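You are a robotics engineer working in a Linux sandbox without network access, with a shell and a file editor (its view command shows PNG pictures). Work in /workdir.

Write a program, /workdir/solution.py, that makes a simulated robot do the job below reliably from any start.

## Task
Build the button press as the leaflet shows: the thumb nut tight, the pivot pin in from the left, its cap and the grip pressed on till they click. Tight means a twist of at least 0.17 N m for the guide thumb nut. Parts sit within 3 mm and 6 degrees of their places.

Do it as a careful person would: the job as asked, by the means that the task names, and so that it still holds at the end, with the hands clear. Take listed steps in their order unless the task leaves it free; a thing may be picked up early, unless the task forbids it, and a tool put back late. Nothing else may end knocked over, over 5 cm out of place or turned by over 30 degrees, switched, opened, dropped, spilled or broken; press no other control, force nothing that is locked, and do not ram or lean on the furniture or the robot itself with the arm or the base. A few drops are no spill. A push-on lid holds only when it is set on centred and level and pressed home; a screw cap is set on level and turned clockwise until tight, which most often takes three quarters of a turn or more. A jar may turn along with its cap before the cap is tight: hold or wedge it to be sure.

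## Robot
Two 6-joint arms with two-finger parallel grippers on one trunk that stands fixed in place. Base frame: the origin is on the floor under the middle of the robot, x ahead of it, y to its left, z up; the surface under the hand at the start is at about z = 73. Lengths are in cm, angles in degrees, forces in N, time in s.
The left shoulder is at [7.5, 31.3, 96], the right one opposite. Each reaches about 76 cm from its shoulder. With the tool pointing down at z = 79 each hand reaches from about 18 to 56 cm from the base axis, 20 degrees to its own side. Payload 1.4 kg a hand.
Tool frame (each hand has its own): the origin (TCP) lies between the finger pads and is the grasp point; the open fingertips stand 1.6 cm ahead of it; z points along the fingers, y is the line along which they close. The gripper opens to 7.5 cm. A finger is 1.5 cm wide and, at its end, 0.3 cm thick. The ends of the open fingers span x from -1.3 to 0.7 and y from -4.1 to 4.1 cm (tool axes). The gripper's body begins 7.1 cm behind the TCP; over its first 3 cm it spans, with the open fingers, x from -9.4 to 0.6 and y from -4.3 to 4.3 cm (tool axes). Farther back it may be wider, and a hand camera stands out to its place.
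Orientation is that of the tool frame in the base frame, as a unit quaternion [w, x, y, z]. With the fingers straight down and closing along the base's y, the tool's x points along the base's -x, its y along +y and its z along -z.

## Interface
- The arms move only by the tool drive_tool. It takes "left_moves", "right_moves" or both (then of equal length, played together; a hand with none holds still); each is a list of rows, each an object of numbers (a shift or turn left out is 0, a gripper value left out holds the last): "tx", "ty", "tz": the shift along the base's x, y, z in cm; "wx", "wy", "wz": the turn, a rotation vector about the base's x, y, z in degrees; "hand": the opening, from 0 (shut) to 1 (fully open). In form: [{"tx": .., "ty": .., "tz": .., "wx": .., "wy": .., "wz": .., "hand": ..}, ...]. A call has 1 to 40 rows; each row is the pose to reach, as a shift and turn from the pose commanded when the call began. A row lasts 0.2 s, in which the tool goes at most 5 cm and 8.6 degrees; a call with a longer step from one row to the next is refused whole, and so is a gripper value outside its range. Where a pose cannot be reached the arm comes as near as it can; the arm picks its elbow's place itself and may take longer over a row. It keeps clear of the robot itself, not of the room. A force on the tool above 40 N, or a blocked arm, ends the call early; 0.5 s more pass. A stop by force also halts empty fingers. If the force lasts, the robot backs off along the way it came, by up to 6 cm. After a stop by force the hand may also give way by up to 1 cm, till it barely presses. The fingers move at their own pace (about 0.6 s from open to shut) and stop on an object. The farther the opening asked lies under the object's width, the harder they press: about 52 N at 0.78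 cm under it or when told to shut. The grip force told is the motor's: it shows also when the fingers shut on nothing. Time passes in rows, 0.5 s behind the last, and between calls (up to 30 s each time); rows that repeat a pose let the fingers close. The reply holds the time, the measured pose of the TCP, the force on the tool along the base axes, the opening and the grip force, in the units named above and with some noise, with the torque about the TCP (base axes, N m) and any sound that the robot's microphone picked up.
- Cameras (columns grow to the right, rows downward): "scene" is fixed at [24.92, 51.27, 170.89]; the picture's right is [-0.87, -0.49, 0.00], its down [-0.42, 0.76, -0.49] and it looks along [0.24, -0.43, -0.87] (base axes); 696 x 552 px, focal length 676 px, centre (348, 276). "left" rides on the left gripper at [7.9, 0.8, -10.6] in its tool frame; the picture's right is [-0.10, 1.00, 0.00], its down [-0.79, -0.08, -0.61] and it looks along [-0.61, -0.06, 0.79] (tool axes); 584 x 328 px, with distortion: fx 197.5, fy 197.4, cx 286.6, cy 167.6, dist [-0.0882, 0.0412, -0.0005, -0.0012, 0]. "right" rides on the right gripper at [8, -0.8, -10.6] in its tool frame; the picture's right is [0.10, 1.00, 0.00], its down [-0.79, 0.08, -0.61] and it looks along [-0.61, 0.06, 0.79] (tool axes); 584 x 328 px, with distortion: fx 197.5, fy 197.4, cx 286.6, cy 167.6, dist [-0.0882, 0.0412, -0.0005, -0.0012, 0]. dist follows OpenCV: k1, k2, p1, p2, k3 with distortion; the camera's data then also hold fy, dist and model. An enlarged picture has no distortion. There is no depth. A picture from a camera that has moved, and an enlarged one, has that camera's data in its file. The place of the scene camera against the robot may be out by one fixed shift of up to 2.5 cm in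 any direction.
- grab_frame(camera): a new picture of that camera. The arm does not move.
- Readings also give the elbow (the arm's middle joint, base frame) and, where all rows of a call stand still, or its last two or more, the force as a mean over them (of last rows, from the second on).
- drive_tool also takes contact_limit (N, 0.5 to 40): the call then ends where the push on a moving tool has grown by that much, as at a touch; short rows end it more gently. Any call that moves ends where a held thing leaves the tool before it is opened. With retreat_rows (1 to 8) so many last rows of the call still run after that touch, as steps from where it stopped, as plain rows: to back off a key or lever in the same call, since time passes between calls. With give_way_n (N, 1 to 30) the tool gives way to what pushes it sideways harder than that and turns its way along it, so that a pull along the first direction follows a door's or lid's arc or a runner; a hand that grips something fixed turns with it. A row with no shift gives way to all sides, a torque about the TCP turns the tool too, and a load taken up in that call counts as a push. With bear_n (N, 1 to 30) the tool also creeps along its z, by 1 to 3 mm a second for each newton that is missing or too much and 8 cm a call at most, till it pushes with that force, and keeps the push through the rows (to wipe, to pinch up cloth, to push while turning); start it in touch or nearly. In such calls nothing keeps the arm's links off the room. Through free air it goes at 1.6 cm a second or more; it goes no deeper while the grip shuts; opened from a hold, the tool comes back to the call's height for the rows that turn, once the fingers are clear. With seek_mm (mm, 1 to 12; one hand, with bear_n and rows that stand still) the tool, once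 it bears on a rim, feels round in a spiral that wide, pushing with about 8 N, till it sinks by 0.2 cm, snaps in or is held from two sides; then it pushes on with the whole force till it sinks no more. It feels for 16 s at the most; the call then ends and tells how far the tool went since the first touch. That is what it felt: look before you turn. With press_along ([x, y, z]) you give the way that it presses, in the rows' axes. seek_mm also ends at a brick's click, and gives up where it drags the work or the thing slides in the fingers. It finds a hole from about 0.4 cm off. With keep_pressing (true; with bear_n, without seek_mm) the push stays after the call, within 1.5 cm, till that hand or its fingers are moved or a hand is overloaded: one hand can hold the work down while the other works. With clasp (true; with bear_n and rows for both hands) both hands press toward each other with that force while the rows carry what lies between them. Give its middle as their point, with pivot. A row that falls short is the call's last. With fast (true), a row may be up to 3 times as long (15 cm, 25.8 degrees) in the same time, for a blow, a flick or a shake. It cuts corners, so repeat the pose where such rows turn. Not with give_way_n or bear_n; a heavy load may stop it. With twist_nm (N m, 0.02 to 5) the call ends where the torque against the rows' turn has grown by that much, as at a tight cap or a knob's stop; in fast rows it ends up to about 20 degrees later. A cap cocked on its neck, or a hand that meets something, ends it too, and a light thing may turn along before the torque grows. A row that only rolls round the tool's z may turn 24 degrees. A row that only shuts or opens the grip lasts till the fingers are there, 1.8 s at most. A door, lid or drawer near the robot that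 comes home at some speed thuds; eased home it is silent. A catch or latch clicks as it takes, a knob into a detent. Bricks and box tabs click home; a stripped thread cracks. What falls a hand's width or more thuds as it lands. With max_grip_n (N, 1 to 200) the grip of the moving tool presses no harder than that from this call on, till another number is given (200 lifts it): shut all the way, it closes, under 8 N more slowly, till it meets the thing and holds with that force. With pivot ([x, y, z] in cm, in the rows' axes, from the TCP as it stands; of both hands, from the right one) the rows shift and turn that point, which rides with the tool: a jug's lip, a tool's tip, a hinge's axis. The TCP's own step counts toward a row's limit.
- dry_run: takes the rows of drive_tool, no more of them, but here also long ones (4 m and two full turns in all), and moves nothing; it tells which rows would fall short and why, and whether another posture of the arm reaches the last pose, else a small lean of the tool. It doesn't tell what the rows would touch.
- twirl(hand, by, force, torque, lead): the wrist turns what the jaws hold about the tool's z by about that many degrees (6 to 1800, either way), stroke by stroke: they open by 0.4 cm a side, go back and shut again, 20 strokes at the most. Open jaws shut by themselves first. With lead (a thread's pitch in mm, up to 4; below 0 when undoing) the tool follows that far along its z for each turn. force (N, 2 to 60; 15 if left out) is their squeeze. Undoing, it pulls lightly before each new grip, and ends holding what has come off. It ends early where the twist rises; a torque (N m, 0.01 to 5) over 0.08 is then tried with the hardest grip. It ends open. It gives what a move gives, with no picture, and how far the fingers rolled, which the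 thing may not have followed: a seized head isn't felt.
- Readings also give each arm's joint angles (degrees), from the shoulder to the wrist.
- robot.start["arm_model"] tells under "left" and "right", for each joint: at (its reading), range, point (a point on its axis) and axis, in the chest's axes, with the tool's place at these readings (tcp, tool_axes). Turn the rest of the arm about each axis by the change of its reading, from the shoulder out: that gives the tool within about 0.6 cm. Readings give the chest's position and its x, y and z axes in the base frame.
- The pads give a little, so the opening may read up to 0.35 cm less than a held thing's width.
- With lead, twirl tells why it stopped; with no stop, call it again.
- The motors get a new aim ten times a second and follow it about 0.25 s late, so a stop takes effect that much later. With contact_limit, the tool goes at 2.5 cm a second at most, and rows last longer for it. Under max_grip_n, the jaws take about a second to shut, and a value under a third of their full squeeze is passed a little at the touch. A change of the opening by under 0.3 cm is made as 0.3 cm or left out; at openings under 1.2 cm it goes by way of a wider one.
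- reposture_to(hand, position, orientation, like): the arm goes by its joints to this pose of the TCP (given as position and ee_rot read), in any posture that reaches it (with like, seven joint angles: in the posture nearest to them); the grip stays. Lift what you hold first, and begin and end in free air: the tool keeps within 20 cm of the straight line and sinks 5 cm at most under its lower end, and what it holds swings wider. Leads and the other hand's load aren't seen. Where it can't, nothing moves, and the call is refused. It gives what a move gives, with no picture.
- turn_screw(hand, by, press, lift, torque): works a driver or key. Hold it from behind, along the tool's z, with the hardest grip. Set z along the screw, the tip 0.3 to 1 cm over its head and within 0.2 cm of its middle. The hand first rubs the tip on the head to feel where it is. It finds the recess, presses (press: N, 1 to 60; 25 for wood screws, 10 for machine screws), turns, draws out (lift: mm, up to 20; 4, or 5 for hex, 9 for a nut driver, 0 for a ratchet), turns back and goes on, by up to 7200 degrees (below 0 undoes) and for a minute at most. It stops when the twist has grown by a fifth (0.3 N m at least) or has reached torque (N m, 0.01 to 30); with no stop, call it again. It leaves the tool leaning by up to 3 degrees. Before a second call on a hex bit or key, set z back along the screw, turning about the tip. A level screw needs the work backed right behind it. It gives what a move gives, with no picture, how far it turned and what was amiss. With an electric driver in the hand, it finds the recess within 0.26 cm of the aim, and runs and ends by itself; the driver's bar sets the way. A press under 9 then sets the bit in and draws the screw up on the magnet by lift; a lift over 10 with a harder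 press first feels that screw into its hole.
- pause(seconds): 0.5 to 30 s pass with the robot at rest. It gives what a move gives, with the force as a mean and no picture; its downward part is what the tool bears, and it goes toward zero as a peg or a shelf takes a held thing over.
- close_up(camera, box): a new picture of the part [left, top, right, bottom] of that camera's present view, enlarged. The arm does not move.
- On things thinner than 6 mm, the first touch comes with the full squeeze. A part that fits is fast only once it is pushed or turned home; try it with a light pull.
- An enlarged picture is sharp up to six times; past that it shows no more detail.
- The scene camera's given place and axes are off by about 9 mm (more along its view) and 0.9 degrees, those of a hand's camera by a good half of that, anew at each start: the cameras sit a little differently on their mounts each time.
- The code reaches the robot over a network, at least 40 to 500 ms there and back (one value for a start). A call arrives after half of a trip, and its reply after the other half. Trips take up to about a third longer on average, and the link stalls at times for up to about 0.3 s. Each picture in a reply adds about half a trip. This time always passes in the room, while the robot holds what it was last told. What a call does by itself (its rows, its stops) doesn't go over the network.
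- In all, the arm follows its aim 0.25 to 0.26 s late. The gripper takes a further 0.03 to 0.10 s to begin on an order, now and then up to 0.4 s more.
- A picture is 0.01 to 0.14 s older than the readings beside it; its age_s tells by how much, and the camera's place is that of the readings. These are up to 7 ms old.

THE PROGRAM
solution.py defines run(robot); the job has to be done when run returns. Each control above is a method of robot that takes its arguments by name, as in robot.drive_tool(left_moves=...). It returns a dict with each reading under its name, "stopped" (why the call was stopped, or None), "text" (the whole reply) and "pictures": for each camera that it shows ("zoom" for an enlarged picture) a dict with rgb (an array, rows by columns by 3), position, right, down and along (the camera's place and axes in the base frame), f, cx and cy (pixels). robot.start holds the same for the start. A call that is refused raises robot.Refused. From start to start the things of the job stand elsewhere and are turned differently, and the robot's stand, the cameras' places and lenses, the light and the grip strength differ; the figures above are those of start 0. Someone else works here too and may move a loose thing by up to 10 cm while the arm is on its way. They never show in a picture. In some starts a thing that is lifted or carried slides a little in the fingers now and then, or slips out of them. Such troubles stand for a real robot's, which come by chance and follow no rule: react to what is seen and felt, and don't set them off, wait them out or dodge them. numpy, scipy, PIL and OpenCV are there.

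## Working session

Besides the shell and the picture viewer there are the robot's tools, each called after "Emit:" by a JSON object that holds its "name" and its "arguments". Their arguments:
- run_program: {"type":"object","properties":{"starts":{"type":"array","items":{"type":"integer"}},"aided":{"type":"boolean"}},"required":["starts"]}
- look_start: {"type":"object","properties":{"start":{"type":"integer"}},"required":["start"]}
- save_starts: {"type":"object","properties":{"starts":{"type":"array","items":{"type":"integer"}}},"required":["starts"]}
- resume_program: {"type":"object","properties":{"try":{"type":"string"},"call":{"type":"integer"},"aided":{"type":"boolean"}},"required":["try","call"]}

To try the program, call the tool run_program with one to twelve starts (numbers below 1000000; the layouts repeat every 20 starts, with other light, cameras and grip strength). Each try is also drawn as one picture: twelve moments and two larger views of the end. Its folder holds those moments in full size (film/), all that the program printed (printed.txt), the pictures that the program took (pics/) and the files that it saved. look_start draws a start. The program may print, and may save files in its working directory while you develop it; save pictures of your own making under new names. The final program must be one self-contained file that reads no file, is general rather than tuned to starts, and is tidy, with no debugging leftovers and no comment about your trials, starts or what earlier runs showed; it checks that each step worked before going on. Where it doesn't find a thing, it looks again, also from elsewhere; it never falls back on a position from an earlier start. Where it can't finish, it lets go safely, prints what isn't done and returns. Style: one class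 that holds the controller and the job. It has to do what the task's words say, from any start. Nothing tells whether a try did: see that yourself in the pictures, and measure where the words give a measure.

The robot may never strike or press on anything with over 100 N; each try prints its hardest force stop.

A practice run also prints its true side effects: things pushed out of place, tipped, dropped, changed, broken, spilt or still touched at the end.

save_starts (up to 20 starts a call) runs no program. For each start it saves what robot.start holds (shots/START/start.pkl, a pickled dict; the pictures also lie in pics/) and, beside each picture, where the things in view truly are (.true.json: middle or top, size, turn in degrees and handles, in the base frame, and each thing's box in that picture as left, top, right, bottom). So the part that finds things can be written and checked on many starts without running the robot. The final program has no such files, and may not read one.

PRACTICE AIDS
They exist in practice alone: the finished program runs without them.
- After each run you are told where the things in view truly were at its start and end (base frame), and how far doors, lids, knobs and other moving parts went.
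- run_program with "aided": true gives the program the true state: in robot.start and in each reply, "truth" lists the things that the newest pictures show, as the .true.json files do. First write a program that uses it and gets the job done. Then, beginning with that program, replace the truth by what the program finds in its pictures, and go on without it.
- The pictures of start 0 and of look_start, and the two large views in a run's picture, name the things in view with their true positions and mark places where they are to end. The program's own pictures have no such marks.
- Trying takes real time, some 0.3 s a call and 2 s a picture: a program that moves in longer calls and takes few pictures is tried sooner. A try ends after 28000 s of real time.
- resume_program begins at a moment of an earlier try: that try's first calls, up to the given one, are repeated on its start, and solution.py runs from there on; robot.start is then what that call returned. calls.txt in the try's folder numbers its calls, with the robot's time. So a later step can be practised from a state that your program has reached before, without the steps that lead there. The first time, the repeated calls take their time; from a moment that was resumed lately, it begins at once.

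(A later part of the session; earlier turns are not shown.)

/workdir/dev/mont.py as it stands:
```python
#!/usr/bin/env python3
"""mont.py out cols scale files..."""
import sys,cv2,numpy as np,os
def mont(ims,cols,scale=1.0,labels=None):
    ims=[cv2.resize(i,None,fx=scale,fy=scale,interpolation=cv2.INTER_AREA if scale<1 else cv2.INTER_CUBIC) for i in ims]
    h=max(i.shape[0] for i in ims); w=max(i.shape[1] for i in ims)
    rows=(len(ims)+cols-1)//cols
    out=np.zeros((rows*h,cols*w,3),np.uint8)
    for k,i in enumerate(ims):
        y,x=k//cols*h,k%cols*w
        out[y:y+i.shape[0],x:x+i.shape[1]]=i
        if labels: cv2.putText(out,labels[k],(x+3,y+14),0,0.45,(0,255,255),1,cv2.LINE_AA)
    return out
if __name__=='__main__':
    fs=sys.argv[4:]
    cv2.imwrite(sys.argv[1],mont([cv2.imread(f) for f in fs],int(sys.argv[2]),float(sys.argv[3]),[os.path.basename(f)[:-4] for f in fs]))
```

```bash
cd /workdir; cat src/c_things.py; cat src/g_haul.py
```

```text
# ---------------------------------------------------------------- the press and its parts
# Frame axes: origin on the table under the ram, x to the right and y to the back of the press.

TABLE, TABLE_FRONT = 73., 30.
WORK_AREA = np.array([(x, y, TABLE) for x in range(32, 75, 2) for y in range(-60, 43, 2)])
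WOOD = (-9, 12.5), (-6, 14.5), (.38, 3.5)
PLATE = (-4.5, 10), (-3.5, 13), (3.5, 5.7)
ARM = (-1.95, 1.95), (-2.1, 7.37), (14.5, 17.5)
CHEEK = (.89, 1.95), (3.62, 7.37), (17.5, 24.2)
STOP = (-.89, .89), (4.35, 7.37), (17.5, 21.73)
COLUMN = (-1.95, 1.95), (7.25, 12.5), (5.7, 17.5)
PIVOT = np.array([0, 5.5, 22.87])
STUD = np.array([6.64, 0, 7.85])
DOWEL = np.array([8.83, 0, 6.68])
FRAME_MIDDLE = np.array([1.75, 4.25, 0])


def frame_shape():
    (_, side), (nose, _), (under, top) = ARM
    (slot, _), (front, back), (_, crown) = CHEEK
    deck, (near, far) = PLATE[2][1], COLUMN[1]
    shapes = [brick(*PLATE), block(*np.array(WOOD) + [.06, -.06]), block(*ARM), block(*STOP),
              wire([(-side, front, top), (-side, nose, top), (side, nose, top), (side, front, top)]),
              wire([(-side, near - .5, under), (-side, nose, under), (side, nose, under), (side, near - .5, under)]),
              wire(loop(*STOP[:2], STOP[2][1])), ring(1.04, (0, 0, top)), ring(.64, (0, 0, deck)),
              hull([(x, y, z) for x in (.1 - side, side - .1) for y, z in
                    [(near + .1, deck), (far - .1, deck), (far - .5, 13.5), (9.8, top - .7), (near + .1, top)]])]
    shapes += [lathe([(r, deck), (r, at[2])], (at[0], 0, 0)) for r, at in ((.27, STUD), (.3, DOWEL))]
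    for s in (-1, 1):
        x = sorted((s * slot, s * side))
        shapes += [block(x, *CHEEK[1:]), wire(loop(x, CHEEK[1], crown)),
                   wire([(s * side, nose, under), (s * side, nose, top)]),
                   wire([(x[0], front, crown), (x[0], front, top), (x[1], front, top), (x[1], front, crown)]),
                   wire([(s * side, back, top), (s * side, back, crown)]),
                   wire([(s * slot, back, STOP[2][1]), (s * slot, back, crown)]),
                   ring(.44, PIVOT + s * side * X, X), ring(.44, PIVOT + s * slot * X, X),
                   rod((s * (side - .5), near + .5, deck + .5), (s * (side - .5), near + .5, 12), .5)]
    x, y, z = np.array(WOOD) + [.3, -.3]
    for level in z:
        corners = loop(x, y, level)
        shapes += [rod(a, b, .3) for a, b in zip(corners, corners[1:])]
    return join(*shapes)


FRAME_SHAPE = frame_shape()
FRAME_BOXES = [box_of(*WOOD), box_of(*PLATE), box_of(*ARM), box_of(*COLUMN), box_of(ARM[0], *CHEEK[1:]),
               post(.3, (5.7, STUD[2]), STUD[0]), post(.3, (5.7, DOWEL[2]), DOWEL[0])]

# A part's origin is its leading end: it goes to its seat along its own -z, the last depth cm inside something.
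# width is what the fingers close on, and the fingertips stay above hold (in the part's z).
Part = namedtuple('Part', 'shape boxes height width hold seat depth spins')


def turned_part(profile, rings, posts, width, hold, seat, depth, smooth=False):
    shape = join(lathe(profile, smooth=smooth), *[ring(r, (0, 0, z)) for r, z in rings])
    return Part(shape, [post(r, z) for r, *z in posts], profile[-1][1], width, (0, 0, hold), seat, depth, None)


PARTS = {
    'die': turned_part([(.6, 0), (.6, 1.1), (1.2, 1.1), (1.2, 2.47), (1.05, 2.7)], [(.85, 2.71)],
                       [(.6, 0, 1.1), (1.2, 1.1, 2.7)], 2.4, 1.35, shift(0, 0, 4.6), 1.1),
    'guide': Part(join(brick((-3.8, 3.1), (-2.2, 2.2), (0, .54), .15), brick((-3.8, -3.09), (-2.2, 2.2), (.54, 2.16), .15),
                       ring(.38, (0, 0, .54)), ring(.38, (2.2, 0, .54))),
                  [box_of((-3.8, 3.1), (-2.2, 2.2), (0, .54)), box_of((-3.8, -3.09), (-2.2, 2.2), (0, 2.16))],
                  2.16, 4.4, (-3.35, 0, .3), shift(STUD[0], 0, 5.7), 2.15, (0, 180)),
    'nut': turned_part([(.64, 0), (.64, .75), (1.265, .75), (1.265, 1.8), (1.17, 1.9)], [(.43, 1.91), (.33, -.01)],
                       [(.64, 0, .75), (1.265, .75, 1.9)], 2.53, .65, shift(STUD[0], 0, 6.24), 1.61),
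    'bush': turned_part([(.9, 0), (.99, .1), (.99, 2.88), (1.4, 2.88), (1.4, 3.51), (1.325, 3.6)], [(.85, 3.61), (.75, -.01)],
                        [(1, 0, 2.88), (1.4, 2.88, 3.6)], 2.8, 2.2, shift(0, 0, 14.62), 2.88),
    'spring': Part(coil(.97, .26, [0, .55, 6.45, 7], [.11, .13, 2.27, 2.29]), [post(1.1, (0, 2.4))],
                   2.4, 2.2, (0, 0, .6), shift(0, 0, 18.22), 0., None),
    'ram': turned_part([(.54, 0), (.695, .2), (.695, 9), (1.3, 9), (1.3, 9.88), (1.2, 10)], [],
                       [(.7, 0, 9), (1.3, 9, 10)], 2.6, 8.5, shift(0, 0, 11.62), 9.),
    'lever': Part(join(brick((-.8, .8), (-7.76, 1.8), (0, 2), .2), ring(.46, (.8, 0, 1), X), ring(.46, (-.8, 0, 1), X),
                       lathe([(.49, 7.76), (.49, 16.83), (.36, 17)], (0, 0, 1), -Y)),
                  [box_of((-.8, .8), (-7.76, 1.8), (0, 2)), box_of((-.5, .5), (-17, -7.76), (.5, 1.5))],
                  2., 1.6, (0, -5.2, .45), shift(0, PIVOT[1], 21.8), 2.4, (90, -90)),
    'pin': turned_part([(.32, 0), (.4, .1), (.4, 5), (1.01, 5), (1.01, 6.29), (.9, 6.4)], [],
                       [(.4, 0, 5), (1.01, 5, 6.4)], 2.02, 5.15, along(-X, PIVOT + 3.05 * X), 5.),
    'cap': turned_part([(1.01, 0), (1.01, 1), (1, 1.45), (.8, 1.7)], [(.85, 1.71), (.42, -.01)], [(1.01, 0, 1.7)],
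                       2.02, .3, along(X, PIVOT + 1.95 * X), 1.1, True),
    'grip': turned_part([(1.09, 0), (1.09, 4.03), (1.5, 4.86), (1.65, 5.54), (1.39, 6.61), (.58, 7.2)], [(.52, -.01)],
                        [(1.09, 0, 4.2), (1.6, 4.2, 7.2)], 2.18, 1.9, along(-Y, PIVOT - 13 * Y), 4., True)}

KNOB = PARTS['grip']._replace(width=3.3, hold=(0, 0, 4.4))  # the grip, held by its ball
PINCH = np.array([0, 0, .8])
MOST_LEAD = 9.6  # degrees; with a joint's aim farther ahead, the arm counts as blocked
FINGERTIP = np.array([0, 0, 1.6])
FIRM_TWIST = .3  # N m

# A stance is the x and y of the frame's middle and its heading; at home both hands reach every seat.
HOME, HOME_SPREAD = np.array([47., -9, -85]), np.array([3.5, 6, 8])
STANCE_CM = np.array([1, 1, .2])
BASE_RIM = wire(loop(*WOOD[:2], 2), 2.5)['edges'][:, :3]
FEET = np.array(loop((-7.5, 11), (-4.5, 13), 0)[:4])
FRAME_WEIGHT, FRICTION, PAYLOAD = 25., .9, 14.
FOOT_LOADS = np.array([(FRAME_WEIGHT, *loads) for loads in product((0, 1.5, 3, 5.5, 8), repeat=4)
                       if 0 <= FRAME_WEIGHT - sum(loads) <= PAYLOAD])
GRASP_BEARS = np.array([1.6, .45, 1.6])  # N m about the tool's axes
HAUL_GRASPS = np.array([pose(tool_axes(spin, tilt), at) for tilt in range(-20, 81, 10)
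                        for at, spins in (((0, 5.5, 21), (0, 90, 180, -90)), ((0, .2, 15.8), (90, -90))) for spin in spins])
BASE_HOLDS = np.array([pose(tool_axes(spin, tilt, roll), (x, y, WOOD[2][1])) @ shift(-FINGERTIP) for spin in range(0, 181, 30)
                       for x, y in ((-7, -4.5), (-2, -4.8), (6, -4.8), (11, -4.8)) for tilt in (0, 15, 30) for roll in (-45, 0, 45)])

TILT = dict(die=-30, guide=-25, nut=0, pin=20, cap=20)  # liked between the tool's z and the part's -z
LIFT = dict(die=2., pin=3.3)  # out of the die block
RELEASE = dict(bush=.9, nut=1.6)  # height over the seat at which the fingers open
SQUEEZE = dict(spring=10)
ENTRY = dict(die=(.2, 10), guide=(.1, -6), nut=(.1, -8), bush=(.3, 10), pin=(.12, 10),
             cap=(.12, -10))  # cm short of the middle and degrees of lean with which a part first touches
ENTERED = dict(nut=.3, cap=.3)
DRIFT = {**dict.fromkeys(PARTS, (.12, .12, .5, 1.5, 1.5, .01)), 'guide': (.12, .12, .5, 1.5, 1.5, 2),
         'spring': (.4, .4, .1, .3, .3, .01), 'lever': (.08, .15, .3, 1.5, 1, 2.5),
         'grip': (.3, .1, .5, 1.5, 2, .01)}  # by how much a part that was left at its seat may be off, in its own axes
SEATED_BELOW, SEATED_WITHIN = dict(nut=.9, grip=1.), dict(spring=.55, lever=.2, grip=1.)  # cm, if not the usual
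REST_TURNS = dict(guide=range(0, 360, 45), lever=range(-60, 61, 30), grip=range(-60, 61, 30))
HANDY = np.array([42, 35, TABLE])  # for the left hand
DETOUR = 2.  # cost of setting a part down on the way
SEATED_BY = dict(guide=['right'], pin=['left'], cap=['right'])  # at home, only this hand gets to the seat

BLOCK_SIZE = (-8.5, 8.5), (-3, 3), (0, 3.2)
BLOCK_HOLES = np.array([(x, 0, 4.5) for x in (0, -5.5, 5.5)])
PARTS['block'] = Part(brick(*BLOCK_SIZE), [box_of(*BLOCK_SIZE)], 3.2, 6., (0, 0, 0), None, 0., (0,))
STEPS = 'die', 'guide', 'nut', 'bush', 'spring', 'ram', 'lever', 'pin', 'cap', 'grip'
LIKELY, SURE = .42, .62  # scores of a match
TALLEST = 10.  # of the loose things
BUSY = .006  # clutter that bare table does not reach
ALIKE = 'nut', 'bush', 'spring', 'cap'  # small and round, so that one may be taken for another from afar
IN_BLOCK = dict(die=2.08, pin=.8)  # height at which they stand in the die block
TINT = dict(block='yellow', bush='yellow', nut='yellow', lever='red', cap='black', grip='black')  # all others are grey


def frame_at(stances, level):
    at = np.concatenate([stances[..., :2], 0 * stances[..., 2:] + level], -1)
    return pose(turn(2, stances[..., 2]), at) @ shift(-FRAME_MIDDLE)


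def stance_of(T):
    return np.r_[apply(T, FRAME_MIDDLE)[:2], heading(T[:3, 0])]


def stance_gap(start, end):
    gap = end - start
    return np.concatenate([gap[..., :2], wrap(gap[..., 2:])], -1)


def finger_shape(gap):
    """The fingers and their rail as solids, in tool axes."""
    tip, knee, root = FINGER[[0, 4, -1]]
    return join(*[hull([(x, side * (gap / 2 + y), z) for z, low, thick in ends for x in (low, FINGER_EDGE) for y in (0, thick)])
                  for side in (-1, 1) for ends in ((tip, knee), (knee, root))], block((-9.4, .6), (-4.3, 4.3), (-10, -7)))


def finger_edges(gap):
    """The fingers' outline as their own camera sees it."""
    lines = [([(.65, .308, 1.4), (.65, .761, -1.114), (.65, 2.082, -4.25)], .15), ([(.65, .06, 1.6), (.65, .26, 1.6)], .03),
             ([(-.548, 0, 1.4), (-1.829, .011, 0), (-4.49, .192, -3)], .15)]
    return join(*[wire((np.array(line) + gap / 2 * Y) * [1, side, 1], step) for side in (-1, 1) for line, step in lines])


def grasp_poses(part, tilts, spins):
    """Tool poses in a part's axes: tilted from its -z toward the heading spin."""
    lean = np.sin(np.radians(tilts))
    R = tool_axes(spins, tilts)
    far_end = min(part.height - part.hold[2] - .25, 1.7)
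    rise = np.where(np.abs(tilts) <= 90, .62 * np.abs(lean), far_end + (.62 - far_end) * np.abs(lean))
    tip = np.array(part.hold) + rise[..., None] * Z + .7 * lean[..., None] * turn(2, spins)[..., 0]
    return pose(R, tip - 1.6 * R[..., 2])


TILTS = np.r_[-180:-100:10., -100:100:5., 100:180:10.]


def grasp_table(part):
    """A part's grasps by kind; grasps of one kind differ only by a turn that leaves the part the same."""
    spins = part.spins
    grasps = grasp_poses(part, *np.meshgrid(TILTS, np.arange(-180, 180, 10.) if spins is None else spins, indexing='ij'))
    return grasps if spins is None else grasps.reshape(-1, 1, 4, 4)


GRASPS = {name: grasp_table(part) for name, part in PARTS.items()}


def makeshift_tables(name):
    """Grasps for when the usual ones fail: on the guide's fence or plate, the lever's top and bottom, a short part's ends."""
    part = PARTS[name]
    if name == 'guide':
        return [np.array([[grasp_poses(part._replace(hold=(-3.45, y, .75)), np.array(tilt), spin)]
                          for tilt in range(0, 101, 10) for spin in (90, -90) for y in (0, -1.3 * np.sign(spin))]),
                np.array([[pose(tool_axes(spin, tilt), (x, 0, .27)) @ shift(0, 0, -1.1)]
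                          for tilt in range(-180, 180, 15) for spin in (0, 180) for x in (-2, 2)])]
    if name == 'lever':
        return [np.array([[shift(0, 0, 1) @ pose(turn(1, a)) @ shift(0, 0, -.5) @ grasp_poses(part, np.array(tilt), spin)]
                          for a in (90, -90) for spin in (90, -90) for tilt in (0, 10, 20, 30)])]
    ends = pose(turn(2, np.arange(0, 360, 10)), part.height / 2 * Z) @ pose(turn(0, [[90], [-90]])) @ shift(0, 0, -1.1)
    return [ends] if part.height < 5 else []


def width_of(name, grasp):
    """What the fingers close on in a grasp."""
    if name == 'guide' and abs(grasp[0, 1]) > .7:
        return .71
    return PARTS[name].height if abs(grasp[2, 1]) > .7 else PARTS[name].width


def askew(name, T, skew):
    """Where a part at T comes to lie if the fingers close on it so many degrees askew."""
    return swung(T, np.array(PARTS[name].hold) + .7 * Z, skew)


def opening(width, skew=0):
    """The gap with which the fingers come to a part."""
    return min(width + 2 + abs(skew) / 12, FULL_GAP)


def corners_of(boxes):
    signs = np.array([(x, y, z) for x in (-1, 1) for y in (-1, 0, 1) for z in (-1, 1)])
    return np.vstack([apply(box.pose, signs * box.half) for box in boxes])


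def middle_of(name):
    corners = corners_of(PARTS[name].boxes)
    return (corners.min(0) + corners.max(0)) / 2


def size_of(name):
    return np.ptp(corners_of(PARTS[name].boxes), axis=0).max()


def core_of(name):
    """Points inside a part; of the lever, inside its painted bar."""
    steps = np.array(np.meshgrid(*[np.linspace(-.6, .6, 4)] * 3)).reshape(3, -1).T
    return np.vstack([apply(box.pose, steps * box.half) for box in PARTS[name].boxes[:1 if name == 'lever' else 2]])


def weight_of(name):
    """A part's centre of gravity."""
    return np.average([box.pose[:3, 3] for box in PARTS[name].boxes], 0, [box.half.prod() for box in PARTS[name].boxes])


def settled(name, ups):
    """Where up is in a part's axes once it has toppled to rest from each of these attitudes."""
    arms, steps = weight_of(name) - corners_of(PARTS[name].boxes), .04 * np.array(list(product((0, -1, 1), repeat=3)))
    for _ in range(50):
        tries = unit(ups[:, None] + steps)
        ups = tries[np.arange(len(ups)), (tries @ arms.T).max(2).argmin(1)]
    return ups


def rests_of(name):
    """The poses in which a part rests with its middle over the origin; it is laid out in the first."""
    part, weight, rests = PARTS[name], weight_of(name), []
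    for axis in (0,) if part.spins is None else (0, 1):
        R = turn(axis, np.arange(360))
        points = corners_of(part.boxes) if name == 'spring' else contour(part.shape, 999 * np.eye(3)[axis])[:, :3]
        height = ((weight - points) @ R[:, 2].T).max(0)
        steady = (height == minimum_filter1d(height, 21, mode='wrap')) & (height < 6.5)
        rests += [shift((R[a] @ (weight - middle_of(name))) * [1, 1, 0] + height[a] * Z) @ pose(R[a]) @ shift(-weight)
                  for a in np.flatnonzero(steady) if (a <= 180 or part.spins) and (a or not axis)]
    if name in ('lever', 'spring'):  # these are the same when turned over
        return [rest for rest in rests if rest[[0, 2], 2].min() > -.5]
    if name == 'guide':  # it does not balance on its fence
        return [rest for rest in rests if rest[2, 2] > -.99]
    return rests[1:] + rests[:1] if name == 'grip' else rests


RESTS = {name: rests_of(name) for name in PARTS}


def on_table(points, margin=0):
    """Which points lie where the work may be."""
    return (np.abs(points[:, :2] - [53, -12]) < np.add([29, 54], margin)).all(1)


def scale_of(view):
    """About how many pixels a cm of the table takes in a view."""
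    return view['f'] * max(-view['camera'][2, 2], .5) / (view['camera'][2, 3] - TABLE)


def is_round(name, T):
    """Whether a part at T looks the same from all sides."""
    return PARTS[name].spins is None and abs(T[2, 2]) > .9


def swung(T, middle, degrees):
    """The pose turned about the upright through a point of it."""
    centre = apply(T, middle)
    return shift(centre) @ pose(turn(2, degrees)) @ shift(-centre) @ T


def levelled(T, seen):
    """The pose T, slid over the table and turned about the upright to where it was seen."""
    R = turn(2, rotvec(seen[:3, :3] @ T[:3, :3].T)[2]) @ T[:3, :3]
    return pose(R, [*seen[:2, 3], T[2, 3]])


def level_trust(T, cm, degrees):
    """Trust in the pose of a thing that rests on something level."""
    R = np.kron(np.eye(2), T[:3, :3])
    return R.T @ trust_of(cm, cm, .12, .3, .3, degrees) @ R


# One leg of a part's way: it is taken, maybe askew, and then seated or set down at a place.
Leg = namedtuple('Leg', 'cost hand grasp skew place')
NO_LEG = Leg(np.inf, None, None, 0, None)


class Trouble(Exception):
    """A step did not work."""


class Lost(Trouble):
    """A thing is not where it was."""



    # ------------------------------------------------------------ hauling the frame to where both hands can work on it

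    def in_the_way(self, frames, name):
        """How near a loose part comes to the base of the frame at each of its poses."""
        corners = corners_of(boxes_at(self.loose[name], PARTS[name].boxes))
        corners[:, 2] = self.level() + 2
        return distance(apply(inverse(frames), np.unique(corners.round(1), axis=0)), [box_of(*WOOD[:2], (-9, 20))]).min(-1)

    def haul_way(self):
        """Stances on the frame's way home: clear of what must stay, and past as few loose parts as may be."""
        start = stance_of(self.frame())
        staying = [*self.fixtures, *boxes_at(self.loose['block'], PARTS['block'].boxes), box_of((0, TABLE_FRONT), (-99, 99), (0, 99))]
        parts = [name for name in self.loose if name != 'block']

        def costs(ways):
            stances = np.concatenate([np.linspace(ways[:, i], ways[:, i + 1], 8, axis=1) for i in range(3)], 1)
            frames = frame_at(stances, self.level())
            tight = np.maximum(3 - distance(apply(frames, BASE_RIM), staying, 3.).min(-1), 0)
            swept = sum(np.clip(4 - self.in_the_way(frames, name).min(1), 0, 1.5) for name in parts)
            far = np.maximum(np.hypot(stances[..., 0] - 6, 30 - np.abs(stances[..., 1])) - 52, 0).mean(1)
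            off = np.c_[ways[:, -1, :2] - HOME[:2], wrap(ways[:, -1, 2] - HOME[2])] / HOME_SPREAD
            length = np.linalg.norm(np.diff(ways, axis=1) * STANCE_CM, axis=2).sum(1)
            return (tight ** 3).mean(1) * 3 + tight.max(1) + swept + far / 3 + 2 * (off ** 4).sum(1) + (off ** 2).sum(1) + length / 8

        swing, found = wrap(HOME[2] - start[2]), []
        for degrees in [swing, swing, swing - 360 * np.sign(swing) * (abs(swing) > 140)]:
            way = np.linspace(start, [*HOME[:2], start[2] + degrees], 4)
            for width in (8, 6, 5, 4, 3, 2, 2, 1, 1):
                ways = way + self.random.normal(size=(150, 4, 3)) * width / STANCE_CM * [[0], [1], [1], [.4]] * self.random.random((150, 4, 1))
                ways[0] = way
                cost = costs(ways)
                way = ways[cost.argmin()]
            found.append((cost.min(), way))
        way = min(found, key=lambda entry: entry[0])[1]
        marks = np.r_[0, np.cumsum(np.linalg.norm(np.diff(way, axis=0) * STANCE_CM, axis=1) + 1e-9)]
        return np.array([np.interp(np.linspace(0, marks[-1], 2 + int(marks[-1])), marks, column) for column in way.T]).T

    def haul_loads(self, hand, frames, grasp):
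        """For each step from one pose of the frame to the next: the easiest wrench on it, and its share of what the hand bears."""
        feet = apply(frames, FEET)
        wrenches, efforts = [], []
        for before, T, at, to in zip(frames, frames @ grasp, feet, feet[1:]):
            q = joints_for(hand, T)[0]
            forces = np.r_[[-Z], Z - FRICTION * unit(to - at)]
            arms = np.r_[[apply(before, FRAME_MIDDLE + .8 * Y)], at] - T[:3, 3]
            choices = -FOOT_LOADS @ np.c_[forces, np.cross(arms, forces) / 100]
            J = jacobian(hand, q, (0, 0, 0))
            leads = np.degrees(choices @ np.r_[np.degrees(J[:3]) / 100, J[3:]] / STIFFNESS)
            shares = np.c_[leads / MOST_LEAD, choices[:, 3:] @ T[:3, :3] / GRASP_BEARS]
            effort = (shares ** 6).sum(1) ** (1 / 6) + (self.spare_angle(hand, q + leads) < 0)
            wrenches.append(choices[effort.argmin()])
            efforts.append(effort.min())
        return np.array(wrenches), np.array(efforts)

    def haul_grasp(self, way):
        """The hand and the grasp on the frame that take it farthest along a way with ease, and how many stances that is."""
        frames, plans = frame_at(way[:41], self.level()), []
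        for hand in SIDE:
            q, spare = self.reach(hand, frames[:, None] @ HAUL_GRASPS)
            q_back, spare_back = self.reach(hand, frames[0] @ HAUL_GRASPS @ shift(0, 0, -4))
            able = np.logical_and.accumulate((spare > 3) & (np.abs(q[..., 4]) < 65) & (spare_back > 2))
            others = self.obstacles(hand, ['arm', 'frame'])
            for i in np.flatnonzero(able[1]):
                if self.room(hand, np.array([q[0, i], q_back[i]]), 7., boxes_at(frames[0], FRAME_BOXES))[0].min() > .3:
                    count = np.logical_and.accumulate(able[:, i] & (self.room(hand, q[:, i], 7., others)[1] > 1)).sum()
                    if count > 1:
                        efforts = np.repeat(self.haul_loads(hand, frames[:count:2] if count > 2 else frames[:2], HAUL_GRASPS[i])[1], 2)
                        steps = np.arange(1, count)
                        worst = np.maximum.accumulate(np.resize(np.r_[efforts, efforts[-1]], count - 1))
                        cost = worst + 1.5 * np.maximum(worst - .85, 0) + 2.5 * (1 / steps - 1 / len(way)) + self.random.random() / 20
                        plans.append((cost.min(), hand, HAUL_GRASPS[i], steps[cost.argmin()] + 1))
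        if not plans:
            raise Trouble('no hand reaches the frame')
        return min(plans, key=lambda plan: plan[0])[1:]

    def haul(self, way):
        """Takes the frame by its top, bears part of its weight and slides it some way."""
        hand, grasp, count = self.haul_grasp(way)
        before = self.frame()
        q = self.reach(hand, before @ grasp @ shift(0, 0, -4))[0]
        self.clear_of(hand, q)
        self.travel(hand, q, 7.)
        if not self.look_at_frame(hand, apply(before, (0, 3, 17)), 11, 1.) or np.abs(between(before, self.frame())).max() > 2.5:
            return
        self.slide(hand, self.frame() @ grasp, 1.)
        self.settle(hand, self.frame() @ grasp, within=.2)
        self.set_gap(hand, 0, max_grip_n=200)
        if abs(self.gap[hand] - 3.75) < .5:
            self.drag(hand, way[:count] + np.outer(.7 ** np.arange(count), stance_gap(way[0], stance_of(self.frame()))))
        self.follow(hand, self.joints(hand)[None], free=False)
        self.set_gap(hand, FULL_GAP)
        self.slide(hand, self.tool(hand) @ shift(0, 0, -3), 1., free=False)

    def drag(self, hand, way):
        """Slides the held frame through stances, aiming farther ahead where it lags."""
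        grasp, level = inverse(self.frame()) @ self.tool(hand), self.level()
        wrenches = self.haul_loads(hand, frame_at(way, level), grasp)[0]
        rows = [(0, wrenches[0] * share) for share in (.3, .6, .85)] + list(enumerate(wrenches, 1))
        rows += rows[-1:] * 5
        ahead, here = np.zeros(3), way[0]
        for first in range(0, len(rows), 7):
            steps, loads = map(np.array, zip(*rows[first:first + 7]))
            done = self.push(hand, frame_at(way[steps] + ahead, level) @ grasp, (0, 0, 0), loads[:, :3], loads[:, 3:])
            T = self.tool(hand)
            R = turn(2, heading(T[:3, 1]) - heading(grasp[:3, 1]))
            here = stance_of(pose(R, T[:3, 3] - R @ grasp[:3, 3]))
            behind = stance_gap(here, way[steps[-1]])
            if not done or np.linalg.norm(behind * STANCE_CM) > 4.5 or self.gap[hand] < 3:
                break
            ahead += .6 * behind
        if done:
            self.push(hand, self.tool(hand), (0, 0, 0), np.outer([.6, .3, 0], loads[-1, :3]), np.outer([.6, .3, 0], loads[-1, 3:]))
        self.unsettle_frame(1.5, 5, frame_at(here, level))

    def clear_away(self, name, keep_off):
        """Sets a loose part down at a free place where it is easy to take."""
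        _, hand, grasp, skew, place = self.plan(name, 0, keep_off)
        if self.take(hand, name, grasp, skew):
            self.set_down(hand, place, keep_off)

    def bring_home(self):
        """Brings the frame to where both hands can work on it, and first clears its way."""
        way = None
        for _ in range(25):
            here = stance_of(self.frame())
            if (np.abs(stance_gap(here, HOME)) < .8 * HOME_SPREAD).all():
                return
            if way is None or np.linalg.norm(stance_gap(here, way) * STANCE_CM, axis=1).min() > 3.5:
                way = self.haul_way()
            way = way[np.linalg.norm(stance_gap(here, way) * STANCE_CM, axis=1).argmin():]
            if len(way) < 3:
                return
            frames = frame_at(way, self.level())
            hindering = [name for name in self.loose if name != 'block' and self.hinders(frames, name)]
            try:
                if hindering:
                    self.clear_away(hindering[0], [box for T in frames[::-2] for box in boxes_at(T, FRAME_BOXES[:1])])
                else:
                    self.haul(way)
            except Trouble as trouble:
                self.recover(trouble)
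            self.survey()
        raise Trouble('the frame could not be brought within reach')

    def hinders(self, frames, name):
        near = self.in_the_way(frames, name)
        return near.min() < min(2.5, near[0] - .3) or near[-1] < 2.5
```

```bash
cd /workdir; grep -v "^   v\|twist\|settle" runs/046_start89/log.txt | cut -c1-170 | awk '/cap/ && !f {f=1} f' | tail -150 | head -150
```

```text
[#636 t=1220 real=1498 cpu=167] DONE nut (array([ 6.6 , -0.02,  7.2 ]), 0, -177.0)
[#636 t=1220 real=1498 cpu=167] CHECKPOINT nut call 636
[#647 t=1226 real=1515 cpu=170] survey 10 pics; sought [] errors {} frame [ 47.73 -11.62 -88.2 ] ([47.4, -11.4], -88.0, 0)
[#647 t=1226 real=1515 cpu=170] STEP bush
[#647 t=1226 real=1515 cpu=170] plan bush left 40 w 2.8 skew 0 cost 0.4 None
[#661 t=1250 real=1526 cpu=171] take left bush True gap 2.64 [ 13.  14. 148. -11. -26. -36.]
   #683 rock [-0.04  0.26  2.86] -> [-0.09  0.16  2.81  0.02  0.47 -0.09] lag [-1.  -2.3  0.4 -1.5] [ 0.2 -0.4  2.   0.2]
[#698 t=1297 real=1591 cpu=175] enter ['left'] None
   #699 lower [-0.03  0.18  2.05] -> [-0.13  0.07  0.95 -0.2   0.32 -0.14] lag [-1.  -2.3  0.4 -1.4] [ 0.2 -0.4  2.   0. ]
[#699 t=1299 real=1594 cpu=175] lower ['left'] True
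[#706 t=1305 real=1604 cpu=175] leave ['left'] None
[#711 t=1314 real=1612 cpu=177] see_seated ['bush'] True
[#711 t=1314 real=1612 cpu=177] DONE bush (array([ 0.  ,  0.01, 16.5 ]), 0, -110.0)
[#711 t=1314 real=1612 cpu=177] CHECKPOINT bush call 711
[#721 t=1322 real=1625 cpu=180] survey 9 pics; sought [] errors {} frame [ 47.7  -11.7  -88.24] ([47.4, -11.4], -88.0, 0)
[#721 t=1322 real=1625 cpu=180] STEP spring
[#721 t=1322 real=1625 cpu=180] plan spring right 25 w 2.2 skew 0 cost 0.0 None
[#733 t=1350 real=1639 cpu=182] take right spring True gap 2.11 [54. 60. 65. 31.  3.  5.]
   #751 put_spring [-0.03  0.03  0.27] -> [ 0.22  0.06  0.16  0.31 -0.11 -0.11] lag [-0.7 -0.5 -0.6 -0.6] [0.4 0.9 0.5 0.6]
   #767 put_spring [-0.02  0.06  0.28] -> [-0.06  0.09  0.14  0.09  0.09  0.2 ] lag [-0.7 -0.5 -0.6 -0.6] [0.4 0.9 0.5 0.6]
[#767 t=1391 real=1686 cpu=186] lower ['right'] True
[#774 t=1397 real=1696 cpu=188] leave ['right'] None
[#778 t=1401 real=1701 cpu=189] see_seated ['spring'] True
[#778 t=1401 real=1701 cpu=189] DONE spring (array([ 0.01,  0.21, 19.5 ]), 0, -120.0)
[#778 t=1401 real=1701 cpu=189] CHECKPOINT spring call 778
[#788 t=1415 real=1715 cpu=192] survey 8 pics; sought [] errors {} frame [ 47.69 -11.66 -88.18] ([47.4, -11.4], -88.0, 0)
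[#788 t=1415 real=1715 cpu=192] STEP ram
[#788 t=1415 real=1715 cpu=192] plan ram right 40 w 2.6 skew 0 cost 0.3 None
[#800 t=1440 real=1725 cpu=193] take right ram True gap 2.5 [64. 56. 59. 28. -1. -4.]
   #852 put_ram [-0.09 -0.03  9.45] -> [-0.1  -0.08  7.9   0.1   0.21 -0.  ] lag [-0.6 -1.4 -0.5 -1.7] [0.5 0.4 0.7 0.8]
   #874 put_ram [-0.01 -0.02  7.24] -> [-0.12 -0.09  4.96 -0.58  0.4   0.11] lag [-0.6 -1.3 -0.5 -1.8] [0.5 0.4 0.7 0.7]
   #875 lower [-0.12 -0.09  4.96] -> [ 0.05 -0.16  3.63 -0.34  0.18 -0.24] lag [-0.6 -1.3 -0.5 -1.8] [0.5 0.4 0.7 0.7]
   #876 lower [ 0.05 -0.16  3.63] -> [-0.03 -0.05  2.4   0.14 -0.09  0.04] lag [-0.6 -1.3 -0.5 -1.8] [0.5 0.4 0.7 0.7]
   #877 lower [-0.03 -0.05  2.4 ] -> [-0.06 -0.1   0.89 -0.42  0.1   0.06] lag [-0.6 -1.3 -0.5 -1.8] [0.5 0.4 0.7 0.7]
   #878 lower [-0.06 -0.1   0.89] -> [-0.03 -0.04  0.15  0.18  0.19  0.1 ] lag [-0.6 -1.3 -0.5 -1.8] [0.5 0.4 0.7 0.7]
[#878 t=1516 real=1832 cpu=204] lower ['right'] True
[#885 t=1522 real=1841 cpu=205] leave ['right'] None
[#890 t=1532 real=1850 cpu=206] see_seated ['ram'] True
[#890 t=1532 real=1850 cpu=206] DONE ram (array([ 0.1 , -0.09, 16.7 ]), 0, -73.0)
[#890 t=1532 real=1850 cpu=206] CHECKPOINT ram call 890
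[#898 t=1538 real=1862 cpu=209] survey 7 pics; sought [] errors {} frame [ 47.72 -11.65 -88.19] ([47.4, -11.4], -88.0, 0)
[#898 t=1538 real=1862 cpu=209] STEP lever
[#898 t=1538 real=1862 cpu=209] plan lever right 25 w 1.6 skew 0 cost 0.1 None
[#907 t=1558 real=1871 cpu=210] take right lever True gap 1.58 [-17.  31. 119.  34.  24.  96.]
   #927 dip [ 0.17 -0.31  2.73] -> [ 0.26 -0.3   2.59  0.1  11.55 -0.49] lag [-0.6 -2.  -0.6 -0.9] [0.5 0.4 0.3 1.2]
   #928 dip [ 0.26 -0.3   2.59] -> [ 0.05 -0.79  0.03 -2.5  -1.08  0.54] lag [-0.6 -2.  -0.6 -0.9] [0.5 0.4 0.3 1.2]
[#928 t=1592 real=1925 cpu=212] lower ['right'] True
   #942 put_lever [ 0.02 -0.03  0.19] -> [ 0.08 -0.17  0.06 -0.06 -0.15  0.01] lag [-0.5 -2.2 -0.6 -1.2] [0.5 0.3 0.6 1.1]
[#949 t=1610 real=1952 cpu=214] leave ['right'] None
[#954 t=1620 real=1959 cpu=215] see_seated ['lever'] True
[#954 t=1620 real=1959 cpu=215] DONE lever (array([ 0.02, -2.29, 22.7 ]), 90, -88.0)
[#954 t=1620 real=1959 cpu=215] CHECKPOINT lever call 954
[#961 t=1627 real=1968 cpu=218] survey 6 pics; sought [] errors {} frame [ 47.73 -11.69 -88.25] ([47.4, -11.4], -88.0, 0)
[#961 t=1627 real=1968 cpu=218] STEP pin
[#961 t=1627 real=1968 cpu=218] plan pin left 20 w 2.02 skew 0 cost 0.2 None
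[#972 t=1647 real=1977 cpu=218] take left pin True gap 1.85 [-22.  43.  78.  40.   0.   2.]
   #993 rock [-0.07  0.12  4.98] -> [ 0.18 -0.26  5.2  -0.17 -0.08 -0.24] lag [-1.  -1.7  0.6 -1.4] [ 0.9 -0.8  1.7  0.7]
   #1014 rock [-0.14  0.01  4.72] -> [ 0.11 -0.16  4.78  0.08  0.22 -0.34] lag [-1.  -1.6  0.6 -0.9] [ 0.9 -0.8  1.8  0.3]
   #1015 rock [ 0.11 -0.16  4.78] -> [ 0.01 -0.17  4.73 -0.09  0.06 -0.18] lag [-1.  -1.6  0.6 -0.9] [ 0.9 -0.8  1.8  0.3]
   #1016 rock [ 0.01 -0.17  4.73] -> [ 0.09 -0.15  4.71  0.06  0.29 -0.09] lag [-1.  -1.6  0.6 -0.9] [ 0.9 -0.8  1.8  0.3]
   #1035 lean_in [ 0.04 -0.14  5.31] -> [-0.09 -0.04  4.37 -0.37  0.04 -0.38] lag [-1.1 -1.7  0.6 -0.7] [ 0.9 -0.8  1.8  0.6]
[#1035 t=1727 real=2065 cpu=223] enter ['left'] None
   #1036 lower [-0.09 -0.04  4.37] -> [-0.09 -0.15  2.84 -0.29 -0.13 -0.13] lag [-1.1 -1.7  0.6 -0.7] [ 0.9 -0.8  1.8  0.6]
   #1037 lower [-0.09 -0.15  2.84] -> [-0.09 -0.15  1.25  0.26  0.1   0.23] lag [-1.1 -1.7  0.6 -0.7] [ 0.9 -0.8  1.8  0.6]
   #1038 lower [-0.09 -0.15  1.25] -> [-0.08 -0.19 -0.06 -0.04 -0.16  0.01] lag [-1.1 -1.7  0.6 -0.7] [ 0.9 -0.8  1.8  0.6]
[#1038 t=1732 real=2073 cpu=223] lower ['left'] True
[#1046 t=1739 real=2087 cpu=225] leave ['left'] None
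[#1049 t=1741 real=2091 cpu=226] see_seated ['pin'] True
[#1049 t=1741 real=2091 cpu=226] DONE pin (array([-0.11,  5.52, 22.7 ]), 90, 2.0)
[#1049 t=1741 real=2091 cpu=226] CHECKPOINT pin call 1049
[#1056 t=1754 real=2102 cpu=229] survey 5 pics; sought [] errors {} frame [ 47.75 -11.75 -88.29] ([47.4, -11.4], -88.0, 0)
[#1056 t=1754 real=2102 cpu=229] STEP cap
[#1056 t=1754 real=2102 cpu=229] plan cap right 20 w 2.02 skew 0 cost 0.2 None
[#1068 t=1778 real=2114 cpu=229] take right cap True gap 1.87 [49. 43. 94. 22. -1. -2.]
   #1104 rock [0.39 0.   1.  ] -> [0.26 0.12 0.88 0.59 0.03 0.32] lag [-0.5 -1.6 -0.2 -1.2] [0.4 0.8 0.9 0.1]
   #1105 rock [0.26 0.12 0.88] -> [ 0.35  0.15  0.81  0.29 -0.34  0.81] lag [-0.5 -1.6 -0.2 -1.2] [0.4 0.8 0.9 0.1]
   #1106 rock [0.35 0.15 0.81] -> [ 0.36  0.15  0.77  0.12 -0.07  0.59] lag [-0.5 -1.6 -0.2 -1.2] [0.4 0.8 0.9 0.1]
[#1106 t=1841 real=2200 cpu=234] enter ['right'] None
   #1107 lower [0.36 0.15 0.77] -> [ 0.55  0.05  0.71 -0.26 -0.5   0.27] lag [-0.5 -1.6 -0.2 -1.2] [0.4 0.8 0.9 0.1]
   #1108 rock [0.55 0.05 0.71] -> [ 0.41  0.2   0.72  0.26 -0.26  0.73] lag [-0.5 -1.6 -0.2 -1.2] [0.4 0.8 0.9 0.1]
   #1109 lower [0.41 0.2  0.72] -> [ 0.59  0.17  0.69 -0.41 -0.59  0.63] lag [-0.5 -1.6 -0.2 -1.2] [0.4 0.8 0.9 0.1]
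   #1110 rock [0.59 0.17 0.69] -> [ 0.35  0.26  0.64  0.3  -0.38  0.98] lag [-0.5 -1.6 -0.2 -1.2] [0.4 0.8 0.9 0.1]
   #1111 lower [0.35 0.26 0.64] -> [ 0.46  0.28  0.64 -0.56 -0.84  0.47] lag [-0.5 -1.6 -0.2 -1.2] [0.4 0.8 0.9 0.1]
[#1111 t=1853 real=2226 cpu=234] lower ['right'] False
   press True l at [-4.45  5.75 22.61] q [-26.  38. 109. -56. -62. -41.] maxlead [3.2 0.8 1.2 2.5 0.9 2. ] r at [ 4.53  6.07 23.79] q [ -2.  46.  78.  61.  69. -84.] maxl
   press True l at [-4.28  5.54 22.56] q [-26.  39. 110. -57. -62. -40.] maxlead [6.1 0.2 1.3 3.1 2.3 2.1] r at [ 4.47  5.83 23.58] q [ -2.  46.  78.  62.  70. -83.] maxl
   press True l at [-4.39  5.76 22.55] q [-26.  39. 109. -55. -62. -42.] maxlead [7.6 0.3 0.9 3.6 3.4 2.4] r at [ 4.51  5.86 23.76] q [ -2.  45.  79.  61.  68. -84.] maxl
[#1114 t=1863 real=2244 cpu=234] press ['right', 'left'] None
[#1118 t=1863 real=2251 cpu=235] leave TROUBLE the cap is beside its place
[#1118 t=1863 real=2251 cpu=235] TROUBLE cap the cap is beside its place
[#1128 t=1884 real=2272 cpu=235] set_down ['right'] None
[#1128 t=1884 real=2272 cpu=235] recover [Trouble('the cap is beside its place')] None
[#1134 t=1896 real=2283 cpu=237] survey 4 pics; sought [] errors {} frame [ 47.75 -11.71 -88.25] ([47.4, -11.4], -88.0, 0)
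[#1134 t=1896 real=2283 cpu=237] STEP cap
[#1134 t=1896 real=2283 cpu=237] plan cap right 20 w 2.02 skew 0 cost 0.3 None
[#1145 t=1914 real=2293 cpu=237] take right cap True gap 1.87 [ 2. 43. 96. 20.  0. -1.]
[#1174 t=1953 real=2348 cpu=240] enter ['right'] None
   #1175 lower [ 0.12 -0.06  0.68] -> [ 0.03 -0.07  0.42 -0.09 -0.04 -0.27] lag [-0.8 -0.9 -0.5 -1.1] [0.4 0.9 0.7 0.1]
   #1176 rock [ 0.03 -0.07  0.42] -> [-0.04 -0.01  0.38 -0.02 -0.26  0.17] lag [-0.8 -0.9 -0.5 -1.1] [0.4 0.9 0.7 0.1]
   #1177 lower [-0.04 -0.01  0.38] -> [-0.23  0.16 -0.21  0.45  0.   -0.77] lag [-0.8 -0.9 -0.5 -1.1] [0.4 0.9 0.7 0.1]
[#1177 t=1960 real=2366 cpu=240] lower ['right'] True
   press True l at [-3.97  5.67 22.96] q [-23.  50.  89. -49. -67.  50.] maxlead [3.1 1.4 1.6 1.3 3.2 0.4] r at [ 3.65  5.45 22.68] q [ -1.  35. 105.  -1.  71. -86.] maxl
   press True l at [-3.83  5.6  22.92] q [-23.  50.  89. -48. -67.  50.] maxlead [6.1 1.9 1.9 1.4 5.2 0.1] r at [ 3.48  5.3  22.61] q [ -1.  35. 105.  -0.  71. -85.] maxl
   press True l at [-4.18  5.6  22.94] q [-22.  50.  89. -48. -67.  49.] maxlead [7.  1.8 1.8 2.9 7.  0.3] r at [ 3.68  5.37 22.6 ] q [ -1.  35. 105.  -1.  71. -86.] maxl
[#1180 t=1970 real=2395 cpu=240] press ['right', 'left'] None
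   ! #1186 drive_tool None ['heard: thud']
[#1187 t=1976 real=2412 cpu=241] leave ['right'] None
[#1203 t=1996 real=2433 cpu=245] see_seated ['cap'] False
[#1203 t=1996 real=2433 cpu=245] TROUBLE cap the cap does not sit well
[#1203 t=1996 real=2433 cpu=245] recover [Trouble('the cap does not sit well')] None
[#1209 t=2009 real=2443 cpu=247] survey 4 pics; sought [] errors {} frame [ 47.77 -11.73 -88.29] ([47.4, -11.4], -88.0, 0)
[#1209 t=2009 real=2443 cpu=247] STEP cap
[#1221 t=2034 real=2459 cpu=250] forget ['cap'] None
[#1221 t=2034 real=2459 cpu=250] see_seated TROUBLE the cap is not at its place
[#1221 t=2034 real=2459 cpu=250] TROUBLE cap the cap is not at its place
[#1221 t=2034 real=2459 cpu=250] recover [Lost('the cap is not at its place')] None
[#1419 t=2247 real=2706 cpu=340] recover [Trouble('the cap is nowhere to be seen')] None
[#1526 t=2361 real=2852 cpu=388] refute ['cap'] None
[#1526 t=2361 real=2852 cpu=388] inspect_loose ['cap'] None
[#1553 t=2395 real=2893 cpu=404] refute ['cap'] None
[#1553 t=2395 real=2893 cpu=404] inspect_loose ['cap'] None
[#1615 t=2473 real=2993 cpu=436] recover [Trouble('the cap is nowhere to be seen')] None
[#1697 t=2574 real=3126 cpu=478] inspect_loose ['cap'] None
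[#1697 t=2574 real=3126 cpu=478] survey 77 pics; sought ['cap'] errors {'cap': 112.9} frame [ 47.75 -11.7  -88.25] ([47.4, -11.4], -88.0, 0)
[#1697 t=2574 real=3126 cpu=478] STEP cap
[#1697 t=2574 real=3126 cpu=478] plan cap right 80 w 2.02 skew 0 cost 1.1 None
[#1700 t=2590 real=3135 cpu=479] forget ['cap'] None
[#1700 t=2590 real=3135 cpu=479] take right cap False gap 4.01 [ 55.  62.  57.  66.   8. -59.]
[#1789 t=2692 real=3264 cpu=527] refute ['cap'] None
[#1789 t=2692 real=3264 cpu=527] inspect_loose ['cap'] None
[#1816 t=2729 real=3308 cpu=544] inspect_loose ['cap'] None
[#1816 t=2729 real=3308 cpu=544] survey 109 pics; sought ['cap'] errors {'cap': 118.1} frame [ 47.75 -11.7  -88.25] ([47.4, -11.4], -88.0, 0)
[#1816 t=2729 real=3310 cpu=546] plan cap left 110 w 2.02 skew 0 cost 5.3 (array([36.85, 20.03]), array([0., 1., 0.]))
[#1829 t=2759 real=3325 cpu=547] take left cap False gap 4.01 [-25.  39. 120.  39.  -8.  23.]
[#1835 t=2765 real=3335 cpu=550] survey 5 pics; sought [] errors {'cap': 119.7} frame [ 47.75 -11.7  -88.25] ([47.4, -11.4], -88.0, 0)
[#1835 t=2765 real=3337 cpu=551] plan cap left 110 w 2.02 skew 0 cost 6.3 (array([36.85, 20.03]), array([0., 1., 0.]))
[#1844 t=2785 real=3346 cpu=552] take left cap False gap 4.01 [-25.  37. 125.  37.  -8.  23.]
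[#1850 t=2791 real=3356 cpu=554] survey 5 pics; sought [] errors {'cap': 120.0} frame [ 47.75 -11.7  -88.25] ([47.4, -11.4], -88.0, 0)
[#1850 t=2791 real=3358 cpu=557] plan cap left 90 w 1.7 skew -15 cost 2.9 (array([35.38,  8.58]), array([-0.6,  0.8,  0. ]))
[#1857 t=2811 real=3367 cpu=557] take left cap False gap 4.94 [  4.  37. 151.   9. -37.  64.]
[#1863 t=2818 real=3378 cpu=560] survey 5 pics; sought [] errors {'cap': 121.7} frame [ 47.75 -11.7  -88.25] ([47.4, -11.4], -88.0, 0)
[#1863 t=2818 real=3381 cpu=562] plan cap left 90 w 1.7 skew 15 cost 2.9 (array([35.38,  8.58]), array([0.6, 0.8, 0. ]))
[#1866 t=2836 real=3388 cpu=563] forget ['cap'] None
[#1866 t=2836 real=3388 cpu=563] take left cap False gap 4.94 [-53.  50. 102.  65.  13. -16.]
[#2008 t=3001 real=3584 cpu=646] inspect_loose ['cap'] None
[#2008 t=3001 real=3584 cpu=646] survey 135 pics; sought ['cap'] errors {'cap': 119.7} frame [ 47.75 -11.7  -88.25] ([47.4, -11.4], -88.0, 0)
[#2008 t=3001 real=3585 cpu=646] refute ['cap'] None
[#2008 t=3001 real=3585 cpu=646] CHECKPOINT fail_plan_2008 call 2008
[#2008 t=3001 real=3585 cpu=646] TROUBLE cap there is no way to take the cap
[#2010 t=3014 real=3590 cpu=646] END
```

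```bash
cd /workdir; cat /tmp/ids.py; cat dev/show.py | head -60; awk '/#1145 /,/#1203 /' runs/046_start89/log.txt | cut -c1-220
```

```text
import sys,pickle,glob
d=sorted(glob.glob('/workdir/runs/'+sys.argv[1]+'*'))[-1];S=pickle.load(open(d+'/shots.pkl','rb'))
for s in S:
    if s['by'] in sys.argv[2:]: print(s['n'],s['call'],s['name'],s['by'],[round(f[0],2) for f in s['fits'].values()])
#!/usr/bin/env python3
"""show.py rundir cols scale ids... -> /tmp/a.png with fitted outlines (id 'r12' = raw)"""
import sys,pickle,cv2,numpy as np,glob
from mont import mont
d=sorted(glob.glob('/workdir/runs/'+sys.argv[1]+'*'))[-1];S=pickle.load(open(d+'/shots.pkl','rb'));ims=[];lab=[]
for a in sys.argv[4:]:
    n=int(a.lstrip('r'));s=S[n];im=cv2.imread(f"{d}/v/{s['n']:03d}.png");F=sorted(s['fits'].values(),key=lambda f:-f[0])[:3]
    if a[0]!='r':
        for (sc,uv,_),col in zip(F,[(0,255,255),(255,0,255),(255,255,0)]):
            for u in uv: cv2.circle(im,tuple(np.round(u*16).astype(int)),14,col,-1,cv2.LINE_AA,4)
    ims.append(cv2.resize(im,None,fx=584/im.shape[1],fy=584/im.shape[1],interpolation=cv2.INTER_AREA) if im.shape[1]!=584 else im);lab.append(f"{s['n']} {s['name']} {s['by']} "+' '.join(f'{f[0]:.2f}' for f in F))
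cv2.imwrite('/tmp/a.png',mont(ims,int(sys.argv[2]),float(sys.argv[3]),lab))
[#1145 t=1914 real=2293 cpu=237] take right cap True gap 1.87 [ 2. 43. 96. 20.  0. -1.]
   v519 right frame ok 0.56 [-0. -0. -0. -0.  0. -0.]
   v520 right held True 0.45 [ 0.01 -0.01  0.01] [-0.    0.13  0.18]
   v521 left frame ok 0.53 [ 0.  0.  0. -0.  0. -0.]
   v522 left held True 0.62 [ 0.27 -0.24  0.23] [0.02 0.07 0.03]
   v523 right frame ok 0.57 [ 0. -0. -0.  0. -0. -0.]
   v524 right held True 0.45 [-0.    0.   -0.01] [ 0.   -0.14 -0.03]
   v525 left frame ok 0.52 [ 0.    0.    0.   -0.    0.   -0.01]
   v526 left held True 0.59 [ 0.02 -0.01  0.03] [ 0.    0.02 -0.06]
   v527 left frame ok 0.73 [ 0.01  0.01 -0.01 -0.   -0.   -0.02]
   settle in 4
   v528 right frame ok 0.58 [ 0. -0.  0.  0. -0. -0.]
   v529 right held True 0.45 [-0.  0.  0.] [ 0.   -0.07 -0.01]
   v530 left frame ok 0.78 [ 0.    0.   -0.   -0.    0.   -0.01]
   v531 left held None 0.00 [0. 0. 0.] [0. 0. 0.]
[#1174 t=1953 real=2348 cpu=240] enter ['right'] None
   #1175 lower [ 0.12 -0.06  0.68] -> [ 0.03 -0.07  0.42 -0.09 -0.04 -0.27] lag [-0.8 -0.9 -0.5 -1.1] [0.4 0.9 0.7 0.1]
   #1176 rock [ 0.03 -0.07  0.42] -> [-0.04 -0.01  0.38 -0.02 -0.26  0.17] lag [-0.8 -0.9 -0.5 -1.1] [0.4 0.9 0.7 0.1]
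   #1177 lower [-0.04 -0.01  0.38] -> [-0.23  0.16 -0.21  0.45  0.   -0.77] lag [-0.8 -0.9 -0.5 -1.1] [0.4 0.9 0.7 0.1]
[#1177 t=1960 real=2366 cpu=240] lower ['right'] True
   press True l at [-3.97  5.67 22.96] q [-23.  50.  89. -49. -67.  50.] maxlead [3.1 1.4 1.6 1.3 3.2 0.4] r at [ 3.65  5.45 22.68] q [ -1.  35. 105.  -1.  71. -86.] maxlead [3.8 0.1 0.2 0.3 1.6 0.6]
   press True l at [-3.83  5.6  22.92] q [-23.  50.  89. -48. -67.  50.] maxlead [6.1 1.9 1.9 1.4 5.2 0.1] r at [ 3.48  5.3  22.61] q [ -1.  35. 105.  -0.  71. -85.] maxlead [6.6 0.1 0.9 1.  3.  0.9]
   press True l at [-4.18  5.6  22.94] q [-22.  50.  89. -48. -67.  49.] maxlead [7.  1.8 1.8 2.9 7.  0.3] r at [ 3.68  5.37 22.6 ] q [ -1.  35. 105.  -1.  71. -86.] maxlead [8.5 0.1 0.7 1.1 3.8 1.1]
[#1180 t=1970 real=2395 cpu=240] press ['right', 'left'] None
   v532 right frame ok 0.56 [ 0. -0.  0.  0. -0. -0.]
   v533 right held True 0.41 [-0.02 -0.01  0.03] [0.01 0.32 0.33]
   v534 left frame ok 0.76 [ 0.  0. -0. -0.  0. -0.]
   v535 left held None 0.00 [0. 0. 0.] [0. 0. 0.]
   ! #1186 drive_tool None ['heard: thud']
[#1187 t=1976 real=2412 cpu=241] leave ['right'] None
   v536 right frame ok 0.64 [-0.01  0.   -0.    0.   -0.    0.  ]
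   v537 right focus cap False 0.31 [ 0. -0. -0.  0.  0.  0.]
   v538 right frame ok 0.56 [-0.  0. -0.  0.  0.  0.]
   v539 right focus cap False 0.18 [ 0. -0. -0.  0.  0.  0.]
   v540 right frame ok 0.59 [-0.  0.  0.  0. -0.  0.]
   v541 right focus cap False 0.18 [ 0. -0. -0.  0.  0.  0.]
   v542 right frame ok 0.62 [-0.  0.  0.  0. -0.  0.]
   v543 right focus cap True 0.41 [ 0.25 -0.22 -1.55 -0.07  0.63 -0.  ]
[#1203 t=1996 real=2433 cpu=245] see_seated ['cap'] False
```

```bash
cd /workdir/dev; python show.py 046_start89 3 1 520 522 526 528 529 530 532 533 534 536 537 543
```

```text
(no output)
```

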